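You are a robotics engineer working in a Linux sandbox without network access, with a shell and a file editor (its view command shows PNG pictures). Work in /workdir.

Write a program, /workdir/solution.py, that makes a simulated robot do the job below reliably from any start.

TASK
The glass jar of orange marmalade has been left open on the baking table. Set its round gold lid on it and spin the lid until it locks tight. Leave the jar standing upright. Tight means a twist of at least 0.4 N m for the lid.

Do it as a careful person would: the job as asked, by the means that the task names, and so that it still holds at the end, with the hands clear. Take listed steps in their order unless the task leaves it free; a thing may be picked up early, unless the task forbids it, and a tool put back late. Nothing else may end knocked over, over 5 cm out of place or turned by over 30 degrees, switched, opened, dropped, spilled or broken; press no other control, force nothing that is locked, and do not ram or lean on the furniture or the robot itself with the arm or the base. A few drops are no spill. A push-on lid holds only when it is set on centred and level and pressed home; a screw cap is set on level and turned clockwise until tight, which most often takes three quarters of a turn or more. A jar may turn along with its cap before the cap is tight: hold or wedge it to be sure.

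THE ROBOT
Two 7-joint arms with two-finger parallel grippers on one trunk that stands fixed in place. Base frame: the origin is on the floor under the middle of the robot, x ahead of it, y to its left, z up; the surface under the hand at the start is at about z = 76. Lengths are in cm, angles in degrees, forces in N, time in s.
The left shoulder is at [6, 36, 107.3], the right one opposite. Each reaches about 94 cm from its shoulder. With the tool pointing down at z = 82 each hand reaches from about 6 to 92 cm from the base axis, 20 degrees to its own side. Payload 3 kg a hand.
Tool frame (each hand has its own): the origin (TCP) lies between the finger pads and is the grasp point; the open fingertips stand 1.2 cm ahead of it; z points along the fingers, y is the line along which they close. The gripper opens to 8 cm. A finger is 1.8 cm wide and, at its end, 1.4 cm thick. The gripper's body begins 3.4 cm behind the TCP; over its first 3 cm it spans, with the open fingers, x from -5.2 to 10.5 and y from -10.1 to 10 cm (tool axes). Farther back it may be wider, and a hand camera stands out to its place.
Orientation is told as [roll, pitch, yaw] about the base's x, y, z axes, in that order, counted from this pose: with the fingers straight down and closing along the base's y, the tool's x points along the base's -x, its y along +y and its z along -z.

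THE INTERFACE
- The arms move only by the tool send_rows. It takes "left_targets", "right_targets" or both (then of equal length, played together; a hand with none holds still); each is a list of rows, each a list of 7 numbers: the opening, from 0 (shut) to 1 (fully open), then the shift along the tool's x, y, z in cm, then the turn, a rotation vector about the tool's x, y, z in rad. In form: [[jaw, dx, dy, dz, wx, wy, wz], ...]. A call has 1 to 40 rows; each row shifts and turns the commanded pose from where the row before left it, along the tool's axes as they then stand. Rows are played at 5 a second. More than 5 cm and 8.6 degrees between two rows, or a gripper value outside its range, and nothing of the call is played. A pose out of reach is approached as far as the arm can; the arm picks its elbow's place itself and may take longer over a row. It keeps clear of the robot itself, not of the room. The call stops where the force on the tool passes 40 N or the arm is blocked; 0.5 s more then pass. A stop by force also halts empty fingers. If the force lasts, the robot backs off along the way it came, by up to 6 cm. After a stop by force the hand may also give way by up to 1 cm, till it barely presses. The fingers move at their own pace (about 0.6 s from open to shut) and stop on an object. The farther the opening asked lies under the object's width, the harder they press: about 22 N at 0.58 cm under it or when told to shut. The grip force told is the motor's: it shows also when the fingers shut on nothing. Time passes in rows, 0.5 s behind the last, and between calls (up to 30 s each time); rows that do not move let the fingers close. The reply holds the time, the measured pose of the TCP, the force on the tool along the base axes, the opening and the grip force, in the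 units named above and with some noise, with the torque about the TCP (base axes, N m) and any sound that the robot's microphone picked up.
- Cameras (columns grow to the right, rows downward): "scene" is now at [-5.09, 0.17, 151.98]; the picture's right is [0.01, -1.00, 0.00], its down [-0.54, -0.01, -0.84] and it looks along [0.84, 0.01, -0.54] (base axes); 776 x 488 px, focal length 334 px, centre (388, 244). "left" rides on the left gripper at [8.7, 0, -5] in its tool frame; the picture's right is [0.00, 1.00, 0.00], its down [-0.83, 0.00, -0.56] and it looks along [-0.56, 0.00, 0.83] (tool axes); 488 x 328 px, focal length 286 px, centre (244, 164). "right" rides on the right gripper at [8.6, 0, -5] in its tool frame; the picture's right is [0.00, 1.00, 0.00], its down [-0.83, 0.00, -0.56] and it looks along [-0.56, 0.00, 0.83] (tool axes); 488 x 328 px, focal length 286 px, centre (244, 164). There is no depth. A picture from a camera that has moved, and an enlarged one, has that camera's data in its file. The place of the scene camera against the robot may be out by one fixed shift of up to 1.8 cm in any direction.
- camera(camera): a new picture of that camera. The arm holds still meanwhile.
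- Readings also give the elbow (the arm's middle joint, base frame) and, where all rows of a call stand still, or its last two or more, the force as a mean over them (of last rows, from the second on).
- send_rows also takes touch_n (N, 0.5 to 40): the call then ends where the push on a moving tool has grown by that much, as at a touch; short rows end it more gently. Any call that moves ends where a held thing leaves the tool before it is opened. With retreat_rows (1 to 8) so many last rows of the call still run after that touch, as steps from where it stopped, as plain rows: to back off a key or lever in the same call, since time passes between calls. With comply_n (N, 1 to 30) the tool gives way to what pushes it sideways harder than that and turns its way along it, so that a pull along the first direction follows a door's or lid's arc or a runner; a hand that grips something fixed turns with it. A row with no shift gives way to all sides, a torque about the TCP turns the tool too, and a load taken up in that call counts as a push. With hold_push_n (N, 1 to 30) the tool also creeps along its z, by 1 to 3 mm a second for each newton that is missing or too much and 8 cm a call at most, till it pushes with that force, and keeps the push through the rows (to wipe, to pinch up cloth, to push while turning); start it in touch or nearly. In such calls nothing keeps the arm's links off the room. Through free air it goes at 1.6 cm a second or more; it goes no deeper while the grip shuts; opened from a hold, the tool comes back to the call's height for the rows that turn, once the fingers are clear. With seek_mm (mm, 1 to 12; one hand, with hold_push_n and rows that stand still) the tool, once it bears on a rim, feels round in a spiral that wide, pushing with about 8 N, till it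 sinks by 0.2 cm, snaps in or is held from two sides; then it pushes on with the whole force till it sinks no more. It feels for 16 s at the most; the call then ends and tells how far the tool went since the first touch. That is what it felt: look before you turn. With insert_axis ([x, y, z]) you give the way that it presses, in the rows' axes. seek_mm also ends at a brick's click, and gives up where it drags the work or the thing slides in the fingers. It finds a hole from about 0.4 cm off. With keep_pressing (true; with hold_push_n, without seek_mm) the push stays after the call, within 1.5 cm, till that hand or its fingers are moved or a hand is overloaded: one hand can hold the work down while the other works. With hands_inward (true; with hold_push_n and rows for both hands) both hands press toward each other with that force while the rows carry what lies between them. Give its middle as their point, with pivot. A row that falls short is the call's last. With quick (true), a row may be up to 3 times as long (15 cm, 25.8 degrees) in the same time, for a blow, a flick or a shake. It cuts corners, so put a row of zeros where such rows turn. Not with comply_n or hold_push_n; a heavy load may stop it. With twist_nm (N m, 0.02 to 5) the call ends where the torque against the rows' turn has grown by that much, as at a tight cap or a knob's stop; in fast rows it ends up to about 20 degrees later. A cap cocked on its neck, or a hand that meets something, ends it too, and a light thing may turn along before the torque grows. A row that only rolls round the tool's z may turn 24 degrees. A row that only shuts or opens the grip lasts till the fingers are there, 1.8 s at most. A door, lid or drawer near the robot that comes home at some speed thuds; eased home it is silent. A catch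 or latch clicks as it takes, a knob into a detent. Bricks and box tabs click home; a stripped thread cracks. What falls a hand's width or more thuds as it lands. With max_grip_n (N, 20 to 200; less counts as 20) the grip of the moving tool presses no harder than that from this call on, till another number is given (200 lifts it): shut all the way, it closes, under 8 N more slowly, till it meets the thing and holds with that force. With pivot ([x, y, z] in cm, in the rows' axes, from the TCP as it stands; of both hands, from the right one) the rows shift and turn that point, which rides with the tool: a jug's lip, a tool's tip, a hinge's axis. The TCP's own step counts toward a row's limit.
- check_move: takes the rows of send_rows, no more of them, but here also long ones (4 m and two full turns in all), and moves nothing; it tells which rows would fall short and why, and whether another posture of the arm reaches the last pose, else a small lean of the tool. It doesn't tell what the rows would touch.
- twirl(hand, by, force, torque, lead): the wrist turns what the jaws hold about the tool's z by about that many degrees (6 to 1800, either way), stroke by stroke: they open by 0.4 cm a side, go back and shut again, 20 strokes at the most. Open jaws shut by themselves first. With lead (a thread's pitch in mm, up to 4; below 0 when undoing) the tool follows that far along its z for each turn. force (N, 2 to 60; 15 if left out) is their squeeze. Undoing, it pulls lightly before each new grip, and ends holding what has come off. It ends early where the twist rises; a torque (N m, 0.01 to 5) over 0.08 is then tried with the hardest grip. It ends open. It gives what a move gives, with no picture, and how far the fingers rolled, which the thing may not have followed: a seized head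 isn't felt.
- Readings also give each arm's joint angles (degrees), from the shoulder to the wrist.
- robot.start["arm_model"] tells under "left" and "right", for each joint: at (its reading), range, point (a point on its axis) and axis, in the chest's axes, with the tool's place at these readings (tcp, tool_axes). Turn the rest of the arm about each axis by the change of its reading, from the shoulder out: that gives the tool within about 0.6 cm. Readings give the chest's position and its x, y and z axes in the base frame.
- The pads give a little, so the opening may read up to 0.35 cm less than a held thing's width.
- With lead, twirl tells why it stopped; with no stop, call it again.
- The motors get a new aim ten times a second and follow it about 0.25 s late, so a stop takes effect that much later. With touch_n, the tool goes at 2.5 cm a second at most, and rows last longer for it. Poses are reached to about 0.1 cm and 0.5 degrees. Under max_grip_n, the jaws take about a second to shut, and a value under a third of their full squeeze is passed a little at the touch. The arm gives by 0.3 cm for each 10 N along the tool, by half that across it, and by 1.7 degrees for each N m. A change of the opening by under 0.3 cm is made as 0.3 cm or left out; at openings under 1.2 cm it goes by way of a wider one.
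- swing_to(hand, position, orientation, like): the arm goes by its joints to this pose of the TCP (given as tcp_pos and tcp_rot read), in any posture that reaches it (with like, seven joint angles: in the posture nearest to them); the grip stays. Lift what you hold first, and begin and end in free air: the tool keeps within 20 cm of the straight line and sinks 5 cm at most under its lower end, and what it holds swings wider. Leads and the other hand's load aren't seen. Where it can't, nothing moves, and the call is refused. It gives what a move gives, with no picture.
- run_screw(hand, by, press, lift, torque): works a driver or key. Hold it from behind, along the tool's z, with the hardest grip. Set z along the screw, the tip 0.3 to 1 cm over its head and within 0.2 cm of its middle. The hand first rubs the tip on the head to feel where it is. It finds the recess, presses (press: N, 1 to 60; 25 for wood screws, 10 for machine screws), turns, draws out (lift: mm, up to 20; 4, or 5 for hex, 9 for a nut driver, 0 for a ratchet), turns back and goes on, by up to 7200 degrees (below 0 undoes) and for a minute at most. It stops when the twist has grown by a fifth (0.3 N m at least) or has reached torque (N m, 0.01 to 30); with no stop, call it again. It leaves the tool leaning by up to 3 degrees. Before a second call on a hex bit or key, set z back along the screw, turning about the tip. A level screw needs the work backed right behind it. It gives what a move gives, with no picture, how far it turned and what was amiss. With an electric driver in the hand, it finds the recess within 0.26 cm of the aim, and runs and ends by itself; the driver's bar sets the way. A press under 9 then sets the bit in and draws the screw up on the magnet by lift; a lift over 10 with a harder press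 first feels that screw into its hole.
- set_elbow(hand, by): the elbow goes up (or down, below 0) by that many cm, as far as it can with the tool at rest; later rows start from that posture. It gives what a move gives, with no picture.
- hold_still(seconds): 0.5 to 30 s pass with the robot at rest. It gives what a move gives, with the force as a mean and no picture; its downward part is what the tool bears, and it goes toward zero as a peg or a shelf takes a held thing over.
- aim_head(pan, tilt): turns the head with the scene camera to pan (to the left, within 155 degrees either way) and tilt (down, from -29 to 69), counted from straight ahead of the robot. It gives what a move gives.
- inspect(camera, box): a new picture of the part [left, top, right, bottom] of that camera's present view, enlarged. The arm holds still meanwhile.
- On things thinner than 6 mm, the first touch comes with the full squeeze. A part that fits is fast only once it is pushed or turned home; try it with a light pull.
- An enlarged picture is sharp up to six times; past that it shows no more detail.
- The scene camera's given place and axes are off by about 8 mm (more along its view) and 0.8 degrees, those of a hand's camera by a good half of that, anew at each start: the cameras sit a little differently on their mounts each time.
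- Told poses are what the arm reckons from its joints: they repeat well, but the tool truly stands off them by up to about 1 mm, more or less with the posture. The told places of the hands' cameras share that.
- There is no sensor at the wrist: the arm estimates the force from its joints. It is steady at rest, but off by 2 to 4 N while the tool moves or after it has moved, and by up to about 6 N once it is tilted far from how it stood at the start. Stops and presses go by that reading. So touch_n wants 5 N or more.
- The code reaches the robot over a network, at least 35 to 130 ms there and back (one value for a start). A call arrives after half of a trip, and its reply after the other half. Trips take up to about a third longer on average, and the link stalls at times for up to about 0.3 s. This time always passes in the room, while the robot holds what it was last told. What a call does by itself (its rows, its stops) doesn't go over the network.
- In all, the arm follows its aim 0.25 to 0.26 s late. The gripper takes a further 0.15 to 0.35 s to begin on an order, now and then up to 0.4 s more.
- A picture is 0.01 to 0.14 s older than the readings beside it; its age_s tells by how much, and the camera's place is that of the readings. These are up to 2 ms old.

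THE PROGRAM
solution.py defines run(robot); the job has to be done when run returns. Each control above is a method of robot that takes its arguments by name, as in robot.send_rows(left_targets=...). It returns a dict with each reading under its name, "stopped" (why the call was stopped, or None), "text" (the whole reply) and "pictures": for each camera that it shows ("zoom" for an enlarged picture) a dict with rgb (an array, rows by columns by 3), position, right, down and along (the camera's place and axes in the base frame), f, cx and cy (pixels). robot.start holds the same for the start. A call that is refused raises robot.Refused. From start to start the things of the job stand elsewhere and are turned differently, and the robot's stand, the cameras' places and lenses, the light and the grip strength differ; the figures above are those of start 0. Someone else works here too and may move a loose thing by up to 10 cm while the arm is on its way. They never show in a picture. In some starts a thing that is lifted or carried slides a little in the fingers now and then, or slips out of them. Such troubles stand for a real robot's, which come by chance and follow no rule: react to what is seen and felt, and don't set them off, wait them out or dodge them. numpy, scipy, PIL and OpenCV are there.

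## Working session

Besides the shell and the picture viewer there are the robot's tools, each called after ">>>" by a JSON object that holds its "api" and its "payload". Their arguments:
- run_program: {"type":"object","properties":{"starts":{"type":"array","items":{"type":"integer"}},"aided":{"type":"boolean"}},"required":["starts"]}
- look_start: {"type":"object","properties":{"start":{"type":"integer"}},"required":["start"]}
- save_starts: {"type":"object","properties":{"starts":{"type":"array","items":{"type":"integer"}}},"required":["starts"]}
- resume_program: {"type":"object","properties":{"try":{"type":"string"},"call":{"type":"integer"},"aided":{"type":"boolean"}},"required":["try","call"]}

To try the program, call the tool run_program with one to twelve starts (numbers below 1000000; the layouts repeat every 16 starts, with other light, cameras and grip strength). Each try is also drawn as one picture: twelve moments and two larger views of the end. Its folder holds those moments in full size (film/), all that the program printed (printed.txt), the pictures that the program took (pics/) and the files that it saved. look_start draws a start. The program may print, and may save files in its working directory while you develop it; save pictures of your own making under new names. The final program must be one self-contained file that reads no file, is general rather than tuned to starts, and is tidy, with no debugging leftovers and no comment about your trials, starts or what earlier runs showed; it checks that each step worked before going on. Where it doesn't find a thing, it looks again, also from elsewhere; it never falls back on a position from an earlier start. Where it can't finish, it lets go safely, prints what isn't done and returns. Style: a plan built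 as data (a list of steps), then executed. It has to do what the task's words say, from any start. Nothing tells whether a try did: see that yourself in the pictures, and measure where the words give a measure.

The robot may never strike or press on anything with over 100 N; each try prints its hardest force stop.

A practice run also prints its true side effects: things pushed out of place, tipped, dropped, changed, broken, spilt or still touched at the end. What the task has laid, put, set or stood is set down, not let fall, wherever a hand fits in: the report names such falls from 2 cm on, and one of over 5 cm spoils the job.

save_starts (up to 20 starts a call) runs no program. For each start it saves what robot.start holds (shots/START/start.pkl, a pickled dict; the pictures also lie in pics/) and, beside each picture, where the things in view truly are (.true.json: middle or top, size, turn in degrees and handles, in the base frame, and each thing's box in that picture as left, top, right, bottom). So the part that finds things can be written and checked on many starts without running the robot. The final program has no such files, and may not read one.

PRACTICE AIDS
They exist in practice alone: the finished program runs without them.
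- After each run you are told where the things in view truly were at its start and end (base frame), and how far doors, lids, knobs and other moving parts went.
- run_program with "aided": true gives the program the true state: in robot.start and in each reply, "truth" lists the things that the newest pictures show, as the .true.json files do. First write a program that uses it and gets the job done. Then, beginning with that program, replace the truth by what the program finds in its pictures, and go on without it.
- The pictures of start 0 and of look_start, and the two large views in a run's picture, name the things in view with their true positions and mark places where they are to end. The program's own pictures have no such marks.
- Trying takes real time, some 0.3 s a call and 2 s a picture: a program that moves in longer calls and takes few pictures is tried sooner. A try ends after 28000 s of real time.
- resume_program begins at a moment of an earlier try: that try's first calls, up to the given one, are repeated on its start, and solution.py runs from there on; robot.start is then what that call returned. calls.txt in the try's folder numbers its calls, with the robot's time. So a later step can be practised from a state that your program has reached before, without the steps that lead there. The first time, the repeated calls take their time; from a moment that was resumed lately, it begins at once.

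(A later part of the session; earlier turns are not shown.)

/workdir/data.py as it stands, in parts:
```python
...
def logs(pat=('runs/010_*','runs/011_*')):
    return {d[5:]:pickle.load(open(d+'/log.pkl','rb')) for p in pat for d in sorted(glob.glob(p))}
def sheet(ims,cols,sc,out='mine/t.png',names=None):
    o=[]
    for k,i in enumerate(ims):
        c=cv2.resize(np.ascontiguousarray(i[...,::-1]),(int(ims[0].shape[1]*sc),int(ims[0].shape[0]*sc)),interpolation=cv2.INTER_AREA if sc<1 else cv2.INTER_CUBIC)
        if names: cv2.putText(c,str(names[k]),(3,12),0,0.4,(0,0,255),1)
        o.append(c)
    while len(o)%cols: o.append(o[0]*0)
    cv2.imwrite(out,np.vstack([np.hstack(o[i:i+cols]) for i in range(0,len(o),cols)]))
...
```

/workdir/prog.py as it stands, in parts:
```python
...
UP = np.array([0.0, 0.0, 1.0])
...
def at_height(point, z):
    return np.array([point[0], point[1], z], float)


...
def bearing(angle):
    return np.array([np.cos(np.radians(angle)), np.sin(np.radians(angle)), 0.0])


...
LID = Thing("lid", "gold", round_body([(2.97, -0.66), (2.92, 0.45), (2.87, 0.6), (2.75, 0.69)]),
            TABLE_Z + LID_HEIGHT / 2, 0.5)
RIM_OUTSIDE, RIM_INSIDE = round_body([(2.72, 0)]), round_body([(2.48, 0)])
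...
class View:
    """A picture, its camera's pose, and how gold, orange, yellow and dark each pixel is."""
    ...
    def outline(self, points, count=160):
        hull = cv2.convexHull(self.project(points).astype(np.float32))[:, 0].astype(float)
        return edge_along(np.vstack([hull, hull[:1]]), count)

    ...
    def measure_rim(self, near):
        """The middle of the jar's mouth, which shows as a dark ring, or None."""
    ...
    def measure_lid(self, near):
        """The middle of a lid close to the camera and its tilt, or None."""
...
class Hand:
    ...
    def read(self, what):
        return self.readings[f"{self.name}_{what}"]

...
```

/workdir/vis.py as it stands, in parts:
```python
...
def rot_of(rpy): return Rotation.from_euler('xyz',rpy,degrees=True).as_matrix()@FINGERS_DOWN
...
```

>>> {"api": "run_program", "payload": {"starts": [20,21,22,23,24,25,26,27,28,29,30,31], "aided": true}}

```text
start 20: the program ran to its end; ended at 102 s after 70 calls; force stops 0; side effects: none; picture: runs/015_start20/film.png
truly, at the start (base frame, cm): jam jar middle [57.4, 15.3, 81.1], turned 128.0 degrees; lid middle [73.0, -8.0, 76.7], turned -90.0 degrees; dough ball middle [93.2, -10.6, 77.3]; dough ball middle [91.4, -5.2, 77.3]; dough ball middle [97.4, -10.3, 77.4]; dough ball middle [96.1, -5.5, 77.4]; dough ball middle [96.1, -0.5, 77.2]; dough piece middle [100.1, -22.1, 77.0]; dough ball middle [100.4, -5.2, 77.2]; dough ball middle [102.0, -9.9, 77.3]; dough ball middle [96.1, 3.9, 77.4]; tray of dough balls middle [96.6, 2.6, 77.4], turned -87.0 degrees; work tray middle [100.8, -28.1, 77.4], turned -86.0 degrees; dough piece middle [101.7, -29.7, 77.3]; dough ball middle [100.7, -0.3, 77.3]
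truly, at the end (base frame, cm): jam jar middle [57.3, 15.2, 81.1], turned 127.0 degrees; lid middle [57.3, 15.2, 85.9], turned -1.0 degrees
Done.

start 21: the program ran to its end; ended at 105 s after 79 calls; force stops 0; side effects: none; picture: runs/015_start21/film.png
truly, at the start (base frame, cm): jam jar middle [62.0, 11.0, 81.1], turned 72.0 degrees; lid middle [73.0, -13.0, 76.7], turned -90.0 degrees
truly, at the end (base frame, cm): jam jar middle [61.9, 11.0, 81.1], turned 69.0 degrees; lid middle [61.9, 11.0, 85.9], turned -3.0 degrees
Done.

start 22: the program ran to its end; ended at 119 s after 89 calls; force stops 0; side effects: none; picture: runs/015_start22/film.png
truly, at the start (base frame, cm): jam jar middle [70.8, 23.6, 81.1], turned -87.0 degrees; lid middle [73.0, -13.0, 76.7], turned -90.0 degrees; dough ball middle [91.4, -10.3, 77.3]; dough ball middle [93.2, -15.6, 77.3]
truly, at the end (base frame, cm): jam jar middle [71.0, 23.6, 81.1], turned -91.0 degrees; lid middle [71.0, 23.6, 85.9], turned -2.0 degrees; spare baking tray middle [97.5, 44.0, 77.4], turned -92.0 degrees
Done.

start 23: the program ran to its end; ended at 119 s after 86 calls; force stops 0; side effects: none; picture: runs/015_start23/film.png
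truly, at the start (base frame, cm): jam jar middle [75.0, 10.3, 81.1], turned 160.0 degrees; lid middle [73.0, -3.0, 76.7], turned -90.0 degrees
truly, at the end (base frame, cm): jam jar middle [75.0, 10.5, 81.1], turned 159.0 degrees; lid middle [75.0, 10.5, 85.9], turned -1.0 degrees; dough ball middle [91.4, -0.3, 77.3]; tray of dough balls middle [96.6, 7.5, 77.4], turned -87.0 degrees; dough ball middle [96.1, 4.5, 77.2]; dough ball middle [96.1, -0.6, 77.4]; dough ball middle [100.7, 4.7, 77.3]; dough ball middle [93.2, -5.6, 77.3]; dough ball middle [104.8, 10.6, 77.4]; dough ball middle [100.4, -0.2, 77.2]
Done.

start 24: the program ran to its end; ended at 113 s after 83 calls; force stops 0; side effects: none; picture: runs/015_start24/film.png
truly, at the start (base frame, cm): jam jar middle [59.8, 26.6, 81.1], turned 147.0 degrees; lid middle [68.0, -8.0, 76.7], turned -90.0 degrees; spare baking tray middle [92.5, 49.0, 77.4], turned -92.0 degrees
truly, at the end (base frame, cm): jam jar middle [59.8, 26.6, 81.1], turned 145.0 degrees; lid middle [59.8, 26.6, 85.9], turned -1.0 degrees; dough ball middle [86.4, -5.2, 77.3]; dough ball middle [88.2, -10.6, 77.3]
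Done.

start 25: the program ran to its end; ended at 107 s after 79 calls; force stops 0; side effects: none; picture: runs/015_start25/film.png
truly, at the start (base frame, cm): jam jar middle [67.1, 4.3, 81.1], turned 127.0 degrees; lid middle [73.0, -8.0, 76.7], turned -90.0 degrees; dough ball middle [95.0, 13.4, 77.4]; dough ball middle [96.2, 9.1, 77.3]
truly, at the end (base frame, cm): jam jar middle [67.1, 4.3, 81.1], turned 126.0 degrees; lid middle [67.1, 4.3, 85.9], turned 0.0 degrees; dough ball middle [91.4, -5.2, 77.3]; dough ball middle [96.1, 3.9, 77.4]; dough ball middle [96.1, -0.5, 77.2]; tray of dough balls middle [96.6, 2.6, 77.4], turned -87.0 degrees
Done.

start 26: the program ran to its end; ended at 102 s after 75 calls; force stops 0; side effects: none; picture: runs/015_start26/film.png
truly, at the start (base frame, cm): jam jar middle [65.8, -1.8, 81.1], turned -30.0 degrees; lid middle [68.0, -13.0, 76.7], turned -90.0 degrees
truly, at the end (base frame, cm): jam jar middle [65.7, -1.8, 81.1], turned -31.0 degrees; lid middle [65.7, -1.8, 85.9], turned 20.0 degrees; dough ball middle [90.0, 8.4, 77.4]; dough ball middle [91.2, 4.0, 77.3]; dough ball middle [86.4, -10.3, 77.3]; dough ball middle [91.1, -1.1, 77.4]; dough ball middle [91.1, -5.5, 77.2]; tray of dough balls middle [91.6, -2.5, 77.4], turned -87.0 degrees; dough ball middle [94.7, 4.4, 77.2]; dough ball middle [94.9, 8.3, 77.4]; dough ball middle [95.2, 0.3, 77.3]; dough ball middle [91.1, -10.6, 77.4]; dough ball middle [88.2, -15.6, 77.3]; dough ball middle [95.7, -5.3, 77.3]
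Done.

start 27: the program ran to its end; ended at 108 s after 80 calls; force stops 0; side effects: none; picture: runs/015_start27/film.png
truly, at the start (base frame, cm): jam jar middle [67.8, 1.0, 81.1], turned 170.0 degrees; lid middle [73.0, -8.0, 76.7], turned -90.0 degrees; dough ball middle [95.0, 13.4, 77.4]; dough ball middle [96.2, 9.0, 77.3]
truly, at the end (base frame, cm): jam jar middle [67.4, 0.7, 81.1], turned 163.0 degrees; lid middle [67.4, 0.7, 85.9], turned -9.0 degrees; dough ball middle [91.4, -5.3, 77.3]; dough ball middle [95.0, 13.4, 77.4]; dough ball middle [96.2, 9.0, 77.3]; dough ball middle [96.1, 3.9, 77.4]; dough ball middle [96.1, -0.5, 77.2]; tray of dough balls middle [96.6, 2.5, 77.4], turned -87.0 degrees; dough ball middle [93.2, -10.6, 77.3]; dough ball middle [96.1, -5.6, 77.4]; dough ball middle [99.7, 9.4, 77.2]; dough ball middle [99.9, 13.3, 77.4]
Done.

start 28: the program ran to its end; ended at 110 s after 90 calls; force stops 0; side effects: none; picture: runs/015_start28/film.png
truly, at the start (base frame, cm): jam jar middle [56.2, 13.5, 81.1], turned -142.0 degrees; lid middle [68.0, -8.0, 76.7], turned -90.0 degrees; dough ball middle [86.4, -5.3, 77.3]; dough ball middle [88.2, -10.6, 77.3]; dough ball middle [91.1, -5.6, 77.4]
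truly, at the end (base frame, cm): jam jar middle [56.2, 13.5, 81.1], turned -143.0 degrees; lid middle [56.2, 13.5, 86.0], turned 0.0 degrees; dough ball middle [86.4, -5.3, 77.3]; dough ball middle [88.2, -10.6, 77.3]
Done.

start 29: the program ran to its end; ended at 106 s after 72 calls; force stops 0; side effects: none; picture: runs/015_start29/film.png
truly, at the start (base frame, cm): jam jar middle [64.9, 1.1, 81.1], turned -55.0 degrees; lid middle [78.0, -8.0, 76.7], turned -90.0 degrees
truly, at the end (base frame, cm): jam jar middle [64.9, 1.1, 81.1], turned -55.0 degrees; lid middle [64.9, 1.1, 85.9], turned -1.0 degrees
Done.

start 30: the program ran to its end; ended at 105 s after 72 calls; force stops 0; side effects: none; picture: runs/015_start30/film.png
truly, at the start (base frame, cm): jam jar middle [55.3, 10.6, 81.1], turned -156.0 degrees; lid middle [68.0, -8.0, 76.7], turned -90.0 degrees; dough ball middle [88.2, -10.6, 77.3]; dough ball middle [86.4, -5.3, 77.3]; dough piece middle [95.1, -22.1, 77.0]; work tray middle [95.8, -28.1, 77.4], turned -86.0 degrees; dough ball middle [92.3, -10.3, 77.4]; dough piece middle [96.7, -29.7, 77.3]; spatula middle [93.4, -37.3, 76.6], turned -3.0 degrees; dough ball middle [91.1, -5.6, 77.4]; scale zero button middle [88.2, -52.9, 78.7], slid to -0.0 (shut 0.0, open 0.2); dough piece middle [98.7, -32.6, 77.1]; dough piece middle [99.6, -30.1, 77.2]; dough ball middle [97.0, -9.9, 77.3]; dough ball middle [91.1, -0.5, 77.2]
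truly, at the end (base frame, cm): jam jar middle [55.2, 10.6, 81.1], turned -157.0 degrees; lid middle [55.2, 10.6, 85.9], turned -3.0 degrees; dough ball middle [86.4, -5.3, 77.3]; dough ball middle [88.2, -10.6, 77.3]
truly, parts that move: scale zero button slides from 0 (shut) to 2 (open) mm: -0 at the start, -0 to -0 on the way, -0 at the end
Done.

start 31: the program ran to its end; ended at 113 s after 81 calls; force stops 0; side effects: none; picture: runs/015_start31/film.png
truly, at the start (base frame, cm): jam jar middle [64.7, 6.8, 81.1], turned 65.0 degrees; lid middle [78.0, -8.0, 76.7], turned -90.0 degrees
truly, at the end (base frame, cm): jam jar middle [64.5, 6.7, 81.1], turned 64.0 degrees; lid middle [64.5, 6.7, 85.9], turned -1.0 degrees
Done.
```

```bash
cd /workdir && cat > summ.py <<'E'
import sys,glob,re
for d in sorted(glob.glob(sys.argv[1]),key=lambda d:(d.split('_')[0],int(d.split('start')[1]))):
    t=open(d+'/trace.txt').read().replace('\n ',' ')
    o=[]
    for l in t.split('\n'):
        if l.startswith(('miss','seat','free','closed','twists','Setback','held')): o.append(re.sub(r'\s+',' ',re.sub(r'array|[(),]','',l)).replace('[ ','[').replace('0.','.'))
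    g=re.findall(r'pick_lid right.* gap (5\.\d+|6\.\d+) ([\d.]+)',t)
    snd=[l[l.index('!!'):][:90] for l in t.split('\n') if '!!' in l]
    print(d[5:],'grip',g[:1],' '.join(o),snd)
E
python summ.py 'runs/015_*'
```

```text
015_start20 grip [('5.93', '33.8')] miss [.01 .07 -.65] 2.4 miss [.03 .01 .08] 2.1 seat [-.02 .03 .06] 2.0 free [-.03 .03 .06] 1.8 twists [.55 .59 .68 .6 .65 .71 1.08] closed [-.04 -.01 -.23] 1.6 []
015_start21 grip [('5.94', '35.7')] miss [.11 -.04 -.5 ] .8 miss [-.05 .03 .08] .9 miss [.09 -.06 -.06] .7 miss [-.1 .04 .04] .8 miss [.03 -.04 -.07] .9 seat [-.01 .02 .02] .7 free [.01 .02 .01] .7 twists [.5 .57 .58 .66 .68 .66 .69 .68 .85 1.08] closed [-.03 .05 -.25] 1.1 []
015_start22 grip [('5.95', '27.0')] miss [.03 -.17 -.51] .5 miss [-.01 .04 -.01] 1.1 seat [-.01 . .03] 1.0 free [-.02 . .03] 1.0 twists [.57 .62 .72 .64 .68 .72 .64 .79 .86 .92] closed [-.06 .12 -.27] 1.3 []
015_start23 grip [('5.94', '42.9')] miss [.05 -.15 -.42] 1.0 miss [. -.06 -.01] .8 miss [.07 .05 -.02] .8 miss [-.02 .02 -. ] .9 seat [.02 -.02 -.03] .6 free [.01 -.03 -.04] .5 twists [.49 .6 .71 .75 .8 .74 .72 1.23] closed [-.03 .07 -.31] .5 []
015_start24 grip [('5.95', '29.3')] miss [-.01 .01 -.34] 1.4 miss [-.01 .01 -.05] 1.7 seat [. .02 .04] 1.2 free [. .01 .02] .8 twists [.47 .6 .68 .69 .74 .69 .76 1.06] closed [-.01 -.01 -.24] 1.1 []
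015_start25 grip [('5.94', '39.8')] miss [.02 -.01 -.41] 2.2 miss [.03 -.04 -.04] 2.1 miss [.02 -.04 -.06] 2.0 seat [. .03 .03] 1.3 free [-.02 .06 .01] 1.1 twists [.5 .55 .6 .7 .73 .78 .78 .76 1.14] closed [-.04 .03 -.26] 1.3 []
015_start26 grip [('6.02', '42.2')] miss [.02 .02 -.44] 1.7 miss [.01 -.01 -.04] 1.8 seat [-.06 .05 .06] 1.4 free [-.05 .04 .04] 1.0 twists [.55 .55 .66 .64 .6 .7 .71 .68 .71 .74 1.1 ] closed [-.08 .05 -.24] 1.1 []
015_start27 grip [('5.96', '41.5')] miss [-.07 .16 -.48] 1.9 miss [-.03 -. -.01] 2.4 seat [. .02 .06] 2.0 free [-. .04 .04] 1.4 twists [.24 .41 .39 .32 .42 .52 .49 .6 .64 .62 .61 .56 .63 .41 .37 .67 .96] closed [.11 -.19 -.24] 1.6 []
015_start28 grip [('5.95', '23.9')] miss [-.11 -.05 -.49] 1.5 miss [-.04 .05 -.05] 1.3 miss [.09 -.04 -.07] 1.4 miss [-.04 .05 .06] 1.3 miss [-. -.07 .05] 1.4 miss [-.03 .04 -.05] 1.4 seat [-.04 .01 .02] 1.5 free [-.04 . .02] 1.3 twists [.49 .57 .6 .64 .68 .7 .72 .62 .62 .59 .52 .55 .42 .37 .36 .34 .25 .28] closed [-.02 .07 -.27] 1.3 []
015_start29 grip [('5.92', '43.5')] miss [.06 .01 -.51] 1.0 miss [-.04 -.01 -.03] 1.1 seat [.01 .06 .04] 1.3 free [.01 .05 .04] 1.2 twists [.38 .45 .6 .58 .59 .6 .64 .99] closed [.02 .03 -.26] 1.3 []
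015_start30 grip [('5.92', '39.2')] miss [-.03 .02 -.17] 1.0 seat [.03 -.02 .02] 1.0 free [-.02 -.04 . ] 1.1 twists [.42 .47 .48 .54 .57 .66 .68 .7 .69 1. ] closed [.01 . -.27] 1.2 []
015_start31 grip [('5.95', '21.8')] miss [.15 -.06 -.55] .4 miss [-.02 .01 .01] .4 seat [.01 . -. ] 1.1 free [.02 .01 -. ] 1.1 twists [.54 .59 .6 .76 .76 .79 .78 .73 .83 .77 .77 .64 .64 .54 .55 .55 .53 .46] closed [-.06 -.03 -.32] 1.0 []
```

>>> {"api": "run_program", "payload": {"starts": [1001,2002,3003,4004,5005,6006,7007,8008,9010,10011,11012,12016]}}

```text
start 1001: the program ran to its end; ended at 101 s after 72 calls; force stops 0; side effects: none; picture: runs/016_start1001/film.png
truly, at the start (base frame, cm): jam jar middle [67.1, 4.3, 81.1], turned 126.0 degrees; lid middle [73.0, -8.0, 76.7], turned -90.0 degrees
truly, at the end (base frame, cm): jam jar middle [67.0, 4.3, 81.1], turned 126.0 degrees; lid middle [67.0, 4.3, 86.0], turned 3.0 degrees; dough ball middle [95.0, 13.4, 77.4]; dough ball middle [96.2, 9.0, 77.3]; dough ball middle [91.4, -5.3, 77.3]; dough ball middle [96.1, 3.9, 77.4]; dough ball middle [96.1, -0.5, 77.2]; tray of dough balls middle [96.6, 2.5, 77.4], turned -87.0 degrees
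Done.

start 2002: the program ran to its end; ended at 103 s after 73 calls; force stops 0; side effects: none; picture: runs/016_start2002/film.png
truly, at the start (base frame, cm): jam jar middle [72.9, -1.4, 81.1], turned 23.0 degrees; lid middle [78.0, -13.0, 76.7], turned -90.0 degrees
truly, at the end (base frame, cm): jam jar middle [72.9, -1.4, 81.1], turned 22.0 degrees; lid middle [72.9, -1.4, 85.9], turned -1.0 degrees; dough ball middle [100.0, 8.4, 77.4]; dough ball middle [101.2, 4.1, 77.3]; dough ball middle [96.4, -10.2, 77.3]; dough ball middle [101.1, -1.1, 77.4]; dough ball middle [101.1, -5.5, 77.2]; tray of dough balls middle [101.6, -2.4, 77.4], turned -87.0 degrees; dough ball middle [104.7, 4.4, 77.2]; dough ball middle [104.9, 8.3, 77.4]
Done.

start 3003: the program ran to its end; ended at 108 s after 84 calls; force stops 0; side effects: none; picture: runs/016_start3003/film.png
truly, at the start (base frame, cm): jam jar middle [67.8, 1.0, 81.1], turned 170.0 degrees; lid middle [73.0, -8.0, 76.7], turned -90.0 degrees
truly, at the end (base frame, cm): jam jar middle [68.0, 0.8, 81.1], turned 159.0 degrees; lid middle [68.0, 0.8, 85.9], turned -16.0 degrees; dough ball middle [91.4, -5.3, 77.3]; dough ball middle [95.0, 13.4, 77.4]; dough ball middle [96.1, 3.9, 77.4]; dough ball middle [96.1, -0.5, 77.2]; tray of dough balls middle [96.6, 2.5, 77.4], turned -87.0 degrees; dough ball middle [93.2, -10.6, 77.3]; dough ball middle [96.1, -5.6, 77.4]
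Done.

start 4004: the program ran to its end; ended at 106 s after 81 calls; force stops 0; side effects: none; picture: runs/016_start4004/film.png
truly, at the start (base frame, cm): jam jar middle [57.4, 15.3, 81.1], turned 128.0 degrees; lid middle [73.0, -8.0, 76.7], turned -90.0 degrees; dough ball middle [91.4, -5.2, 77.3]; dough ball middle [93.2, -10.6, 77.3]; dough ball middle [97.4, -10.3, 77.4]; dough ball middle [96.1, -5.5, 77.4]; dough ball middle [96.1, -0.5, 77.2]; dough piece middle [100.1, -22.1, 77.0]; dough ball middle [96.1, 3.9, 77.4]; dough ball middle [100.4, -5.2, 77.2]; tray of dough balls middle [96.6, 2.6, 77.4], turned -87.0 degrees; dough ball middle [102.0, -9.9, 77.3]
truly, at the end (base frame, cm): jam jar middle [57.3, 15.3, 81.1], turned 127.0 degrees; lid middle [57.3, 15.3, 85.9], turned -2.0 degrees
Done.

start 5005: the program ran to its end; ended at 101 s after 72 calls; force stops 0; side effects: none; picture: runs/016_start5005/film.png
truly, at the start (base frame, cm): jam jar middle [64.9, 1.1, 81.1], turned -55.0 degrees; lid middle [78.0, -8.0, 76.7], turned -90.0 degrees
truly, at the end (base frame, cm): jam jar middle [64.8, 1.0, 81.1], turned -55.0 degrees; lid middle [64.8, 1.0, 85.9], turned -2.0 degrees
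Done.

start 6006: the program ran to its end; ended at 124 s after 89 calls; force stops 0; side effects: none; picture: runs/016_start6006/film.png
truly, at the start (base frame, cm): jam jar middle [70.8, 23.6, 81.1], turned -87.0 degrees; lid middle [73.0, -13.0, 76.7], turned -90.0 degrees
truly, at the end (base frame, cm): jam jar middle [70.9, 23.4, 81.1], turned -91.0 degrees; lid middle [70.9, 23.4, 85.9], turned -1.0 degrees; spare baking tray middle [97.5, 44.0, 77.4], turned -92.0 degrees
Done.

start 7007: the program ran to its end; ended at 111 s after 82 calls; force stops 0; side effects: none; picture: runs/016_start7007/film.png
truly, at the start (base frame, cm): jam jar middle [64.7, 6.8, 81.1], turned 65.0 degrees; lid middle [78.0, -8.0, 76.7], turned -90.0 degrees
truly, at the end (base frame, cm): jam jar middle [64.6, 6.8, 81.1], turned 65.0 degrees; lid middle [64.6, 6.8, 86.0], turned 5.0 degrees
Done.

start 8008: the program ran to its end; ended at 118 s after 84 calls; force stops 0; side effects: none; picture: runs/016_start8008/film.png
truly, at the start (base frame, cm): jam jar middle [59.8, 26.6, 81.1], turned 147.0 degrees; lid middle [68.0, -8.0, 76.7], turned -90.0 degrees; dough ball middle [86.4, -5.3, 77.3]; dough ball middle [88.2, -10.6, 77.3]; dough ball middle [91.1, -5.6, 77.4]; dough ball middle [92.3, -10.3, 77.4]; dough ball middle [91.1, -0.5, 77.2]
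truly, at the end (base frame, cm): jam jar middle [59.8, 26.7, 81.1], turned 145.0 degrees; lid middle [59.8, 26.7, 85.9], turned -1.0 degrees; dough ball middle [86.4, -5.3, 77.3]; dough ball middle [88.2, -10.6, 77.3]
Done.

start 9010: the program ran to its end; ended at 103 s after 73 calls; force stops 0; side effects: none; picture: runs/016_start9010/film.png
truly, at the start (base frame, cm): jam jar middle [72.9, -1.4, 81.1], turned 23.0 degrees; lid middle [78.0, -13.0, 76.7], turned -90.0 degrees
truly, at the end (base frame, cm): jam jar middle [72.9, -1.3, 81.1], turned 20.0 degrees; lid middle [72.9, -1.3, 85.9], turned -3.0 degrees; dough ball middle [101.2, 4.0, 77.3]; dough ball middle [96.4, -10.3, 77.3]; dough ball middle [101.1, -1.1, 77.4]; dough ball middle [101.1, -5.5, 77.2]; tray of dough balls middle [101.6, -2.5, 77.4], turned -87.0 degrees; dough ball middle [104.7, 4.4, 77.2]; dough ball middle [104.9, 8.3, 77.4]
Done.

start 10011: the program ran to its end; ended at 101 s after 79 calls; force stops 0; side effects: none; picture: runs/016_start10011/film.png
truly, at the start (base frame, cm): jam jar middle [67.8, 1.0, 81.1], turned 170.0 degrees; lid middle [73.0, -8.0, 76.7], turned -90.0 degrees
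truly, at the end (base frame, cm): jam jar middle [67.8, 0.7, 81.1], turned 160.0 degrees; lid middle [67.8, 0.7, 85.9], turned -10.0 degrees; dough ball middle [91.4, -5.2, 77.3]; dough ball middle [95.0, 13.4, 77.4]; dough ball middle [96.2, 9.1, 77.3]; dough ball middle [96.1, 3.9, 77.4]; dough ball middle [96.1, -0.5, 77.2]; tray of dough balls middle [96.6, 2.6, 77.4], turned -87.0 degrees; dough ball middle [93.2, -10.6, 77.3]; dough ball middle [96.1, -5.5, 77.4]; dough ball middle [99.7, 9.4, 77.2]
Done.

start 11012: the program ran to its end; ended at 110 s after 82 calls; force stops 0; side effects: none; picture: runs/016_start11012/film.png
truly, at the start (base frame, cm): jam jar middle [57.4, 15.3, 81.1], turned 128.0 degrees; lid middle [73.0, -8.0, 76.7], turned -90.0 degrees; dough ball middle [91.4, -5.3, 77.3]; dough ball middle [93.2, -10.6, 77.3]; dough ball middle [96.1, -5.6, 77.4]; dough ball middle [97.3, -10.3, 77.4]
truly, at the end (base frame, cm): jam jar middle [57.4, 15.4, 81.1], turned 127.0 degrees; lid middle [57.4, 15.4, 85.9], turned -2.0 degrees
Done.

start 12016: the program ran to its end; ended at 116 s after 83 calls; force stops 0; side effects: none; picture: runs/016_start12016/film.png
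truly, at the start (base frame, cm): jam jar middle [61.0, -6.1, 81.1], turned 2.0 degrees; lid middle [73.0, -8.0, 76.7], turned -90.0 degrees
truly, at the end (base frame, cm): jam jar middle [61.0, -6.1, 81.1], turned 1.0 degrees; lid middle [61.0, -6.1, 85.9], turned -55.0 degrees; dough ball middle [91.4, -5.2, 77.3]
Done.
```

```bash
cd /workdir && python summ.py 'runs/016_*'; grep "spin_lid right\|tighten_lid/regrip" runs/016_start1001/trace.txt runs/016_start7007/trace.txt | cut -c1-150
```

```text
016_start1001 grip [('5.94', '26.6')] miss [.03 -.18 -.54] 1.4 miss [.03 -.04 .05] 1.7 miss [. .05 .01] 1.7 seat [-.01 -. .02] 1.2 free [-. -. .01] 1.0 twists [.52 .65 .7 .8 .9 ] closed [-.06 .02 -.26] 1.3 []
016_start2002 grip [('5.94', '40.1')] miss [.04 -.01 -.48] 1.0 miss [.03 -.01 .02] .7 seat [-.01 .03 .19] .9 free [-.02 .03 .19] .7 twists [.45 .66 .72 .73 .78 .81 .88 1.32] closed [-.04 .04 -.1 ] .6 []
016_start3003 grip [('5.98', '29.2')] miss [.04 .05 -.64] 1.0 miss [.04 .02 .01] 1.2 seat [-. .03 . ] 1.2 free [. .01 -.01] 1.0 twists [.59 .84 .69 .57 .52 .63 .54 .89 .84 .82 .81 .76 .68 .86 1.02] closed [.09 -.32 -.32] 1.0 []
016_start4004 grip [('5.93', '29.7')] miss [. -.16 -.25] 1.1 miss [.05 .08 -.07] 1.0 miss [-.01 -.06 .04] 1.3 miss [-.02 -.05 .03] 1.4 miss [-.03 .05 .03] 1.1 miss [.06 .06 -.08] 1.2 seat [-.01 .03 .02] 1.2 free [-.01 .02 .02] 1.1 twists [.44 .72 .68 .72 .78 .8 .83 .82 1.32] closed [-.03 .05 -.31] 1.3 []
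016_start5005 grip [('5.92', '39.2')] miss [.12 -.22 -.23] 1.2 miss [.02 . .01] 1.0 seat [-.03 .03 .04] 1.4 free [-.03 -. .02] 1.2 twists [.6 .57 .56 .6 .68 .72 .7 .68 1.35] closed [-.04 -.02 -.24] 1.3 []
016_start6006 grip [('5.94', '44.2')] miss [.14 -.1 -.59] 1.4 miss [-.06 .02 -.01] 1.4 miss [.05 . -.04] 1.5 seat [-.03 .03 .06] 1.3 free [-.02 .05 .06] 1.0 twists [.43 .52 .54 .56 .67 .64 .74 .66 1.12] closed [-.02 .05 -.18] 1.1 []
016_start7007 grip [('5.95', '24.7')] miss [.04 -.01 -.55] .4 miss [.04 -.02 .02] .5 seat [-. .01 .01] .9 free [. .01 -.01] .8 twists [.53 .62 .56 .61 .64 .64 .6 .62 .53 .46 .42 .4 .36 .25 .2 .41 .68 .72] closed [.01 .04 -.29] .9 []
016_start8008 grip [('5.94', '28.5')] miss [-.06 -.02 -.46] 2.0 miss [-.02 -.07 -.03] 2.3 miss [.01 .03 .06] 2.1 seat [. .04 .04] 1.8 free [-.03 .02 .02] 1.3 twists [.46 .5 .68 .72 .69 .72 .68 1.03] closed [-.02 .11 -.26] 1.7 []
016_start9010 grip [('5.95', '29.6')] miss [.05 -.12 -.39] 1.4 miss [-.01 -.02 -.01] 1.1 seat [.01 .05 .03] 1.4 free [.01 .03 . ] 1.1 twists [.66 .62 .74 .7 .79 .72 .84 .72 .91] closed [-.06 .1 -.27] 1.1 []
016_start10011 grip [('5.92', '34.9')] miss [-.01 -.14 -.46] 1.1 miss [. -.07 -. ] .7 miss [-.01 .02 -.03] .6 seat [.01 .01 . ] 1.0 free [.01 -. -.01] .8 twists [.56 .6 .64 .64 .77 .69 .44 .57 .8 .82 .82 .8 1.02] closed [.15 -.24 -.32] 1.0 []
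016_start11012 grip [('5.95', '29.6')] miss [-.09 -.22 -.21] 2.2 miss [.02 -.02 -. ] 2.0 seat [-. .02 .05] 1.5 free [-.02 .03 .04] 1.2 twists [.48 .5 .47 .51 .59 .66 .64 .69 .76 .88 .74 .74 .76 .66 .59 .56 .53 .25] closed [.01 .14 -.25] 1.2 []
016_start12016 grip [('6.0', '38.7')] miss [.02 .17 -.1 ] 1.5 miss [. -.11 -.04] .1 miss [-.04 .03 -.02] .1 miss [-.04 .04 -.02] .2 miss [-. -.05 -.01] .2 miss [.01 .07 -.01] .1 seat [-. .03 .01] .4 free [-. -.01 -. ] .4 twists [.47 .54 .57 .59 .72 .75 .8 .72 .72 1.33] closed [.02 -.01 -.3 ] .7 []
runs/016_start1001/trace.txt:t=54.6 spin_lid right [67.11, 4.33, 86.96] [-0.1, -0.1, 65.2] F [2.5, 1.1, -0.2] gap 5.97 27.1  
runs/016_start1001/trace.txt:t=67.6 spin_lid right [67.11, 4.35, 86.81] [0.0, 0.1, 64.6] F [2.6, 0.5, 0.3] gap 6.0 27.0  
runs/016_start1001/trace.txt:t=78.7 spin_lid right [67.06, 4.31, 86.77] [-0.5, 0.1, 104.6] F [-0.1, 0.1, -0.7] gap 6.03 26.7  STOP stopped in row 16 (
runs/016_start1001/trace.txt:t=79.9 tighten_lid/regrip_lid right [67.06, 4.3, 86.77] [-0.4, 0.1, 105.1] F [-0.4, -0.4, -1.3] gap 7.33 0.1  
runs/016_start1001/trace.txt:t=81.4 tighten_lid/regrip_lid right [67.05, 4.29, 86.93] [0.2, -0.1, 140.7] F [-0.2, -0.2, -1.7] gap 7.33 0.0  
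runs/016_start1001/trace.txt:t=83.2 tighten_lid/regrip_lid right [67.07, 4.31, 86.93] [0.2, 0.0, 140.6] F [-0.7, 0.5, 0.0] gap 5.96 27.0  
runs/016_start7007/trace.txt:t=50.5 spin_lid right [64.61, 6.76, 87.09] [0.4, 0.1, 64.8] F [-3.9, -1.3, 1.0] gap 5.98 25.4  
runs/016_start7007/trace.txt:t=62.4 spin_lid right [64.61, 6.77, 87.03] [0.0, 0.0, 64.7] F [-3.8, -1.3, 1.3] gap 6.02 24.7  
runs/016_start7007/trace.txt:t=74.0 spin_lid right [64.6, 6.75, 86.95] [0.1, -0.1, 108.7] F [-2.3, 0.5, 0.5] gap 6.02 25.0  STOP stopped in row 15 (ri
runs/016_start7007/trace.txt:t=75.2 tighten_lid/regrip_lid right [64.61, 6.75, 86.95] [0.2, -0.1, 109.2] F [-2.1, 0.8, 0.7] gap 7.33 0.0  
runs/016_start7007/trace.txt:t=76.6 tighten_lid/regrip_lid right [64.58, 6.82, 86.96] [0.1, 0.2, 140.6] F [1.3, 0.4, 1.9] gap 7.33 0.0  
runs/016_start7007/trace.txt:t=78.3 tighten_lid/regrip_lid right [64.61, 6.8, 86.95] [0.1, 0.2, 140.6] F [2.1, 0.8, 1.8] gap 5.95 25.2  
```

```bash
cd /workdir && cat > t4.py <<'E'
from data import *; import prog as P, time, collections
from prog import *
from vis import rot_of
def V(e):
    cam=e['cam']; r=e['rep']; pos,rot=np.array(r[cam+'_tcp_pos']),rot_of(r[cam+'_tcp_rot']); return View(e['pic'],pos+rot@e['mount'][0],rot@e['mount'][1])
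H=np.array([bearing(-65),bearing(25),UP])
if __name__=='__main__':
  L=logs(('runs/014_*','runs/015_*','runs/016_start2002'))
  ims=[]
  for k in L:
    o=[]
    for e in L[k]:
        if e['tag'].endswith('see_rim'):
            v=V(e); near=at_height(np.array(e['rep']['left_tcp_pos'])+.7*bearing(-65),86.3); p=v.measure_rim(near)
            T=at_height(e['known']['jam jar']['centre'],86.3) if e['known'] else near
            o.append('%s %.2f'%((H@(p-T)).round(2),v.match))
    print(k,*o)
    if k[-2:] in('19','02'):
        im=v.__dict__; img=cv2.resize(e['pic']['rgb'],None,fx=2,fy=2)
        ee=[e for e in L[k] if e['tag']=='seat_lid/see_rim'][-1]; img=cv2.resize(ee['pic']['rgb'],None,fx=2,fy=2,interpolation=cv2.INTER_CUBIC)
        for q in np.vstack([v.outline(RIM_OUTSIDE+p)[0],v.outline(RIM_INSIDE+p)[0]]): cv2.circle(img,tuple(np.round(q*2+.5).astype(int)),1,(0,255,0),-1)
        ims.append(img)
        ee=[e for e in L[k] if e['tag']=='seat_lid' and e['cam']=='left'][-1]; v=V(ee); c,t=v.measure_lid(p); print('lid',H@(c-T),t)
        img=cv2.resize(ee['pic']['rgb'],None,fx=2,fy=2,interpolation=cv2.INTER_CUBIC)
        for q in v.outline(LID.shape+c)[0]: cv2.circle(img,tuple(np.round(q*2+.5).astype(int)),1,(0,255,0),-1)
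        ims.append(img)
  sheet(ims,2,.8)
E
python t4.py
```

```text
014_start16 [ 0.01  0.08 -0.07] 0.46 [ 0.03 -0.04 -0.03] 0.45 [ 0.04  0.04 -0.02] 0.46
014_start17 [-0.07  0.04  0.02] 0.50 [-0.17  0.03  0.04] 0.52 [-0.07  0.    0.02] 0.53 [-0.07 -0.    0.02] 0.54
014_start18 [ 0.01 -0.01 -0.14] 0.39 [-0.05 -0.    0.04] 0.41
014_start19 [-0.05  0.1  -0.01] 0.51 [-0.1   0.15 -0.01] 0.50 [-0.02  0.09 -0.01] 0.49
lid [-0.09623934  0.09985463  0.15270685] 0.5939412236874279
015_start20 [ 0.15 -0.06  0.06] 0.59 [ 0.17 -0.06  0.05] 0.59
015_start21 [-0.02 -0.07  0.  ] 0.53 [-0.02 -0.07 -0.  ] 0.53
015_start22 [-0.02  0.06 -0.  ] 0.66 [-0.02  0.03 -0.02] 0.72 [-0.    0.02 -0.02] 0.65 [-0.01  0.03 -0.02] 0.66
015_start23 [-0.14  0.08  0.03] 0.58 [-0.1  -0.01 -0.04] 0.64 [-0.13 -0.01  0.  ] 0.61
015_start24 [-0.01  0.04  0.01] 0.73 [-0.08  0.   -0.01] 0.72 [-0.09 -0.01 -0.02] 0.73
015_start25 [0.   0.01 0.04] 0.60 [-0.02 -0.03  0.01] 0.60 [-0.02 -0.03  0.02] 0.64
015_start26 [ 0.09 -0.05 -0.02] 0.51 [ 0.07 -0.07 -0.02] 0.51
015_start27 [0.04 0.   0.05] 0.68 [0.04 0.   0.05] 0.70
015_start28 [0.03 0.06 0.02] 0.51 [0.03 0.05 0.02] 0.55
015_start29 [0.08 0.04 0.02] 0.53 [0.06 0.04 0.02] 0.55
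015_start30 [0.03 0.01 0.1 ] 0.50 [ 0.02 -0.    0.1 ] 0.53
015_start31 [ 0.03 -0.03  0.05] 0.52 [-0.04 -0.    0.04] 0.53
016_start2002 [ 0.07 -0.02 -0.18] 0.48 [ 0.07 -0.02 -0.19] 0.45
lid [ 0.03752908 -0.01794053 -0.00010771] 0.6600886953743734
```

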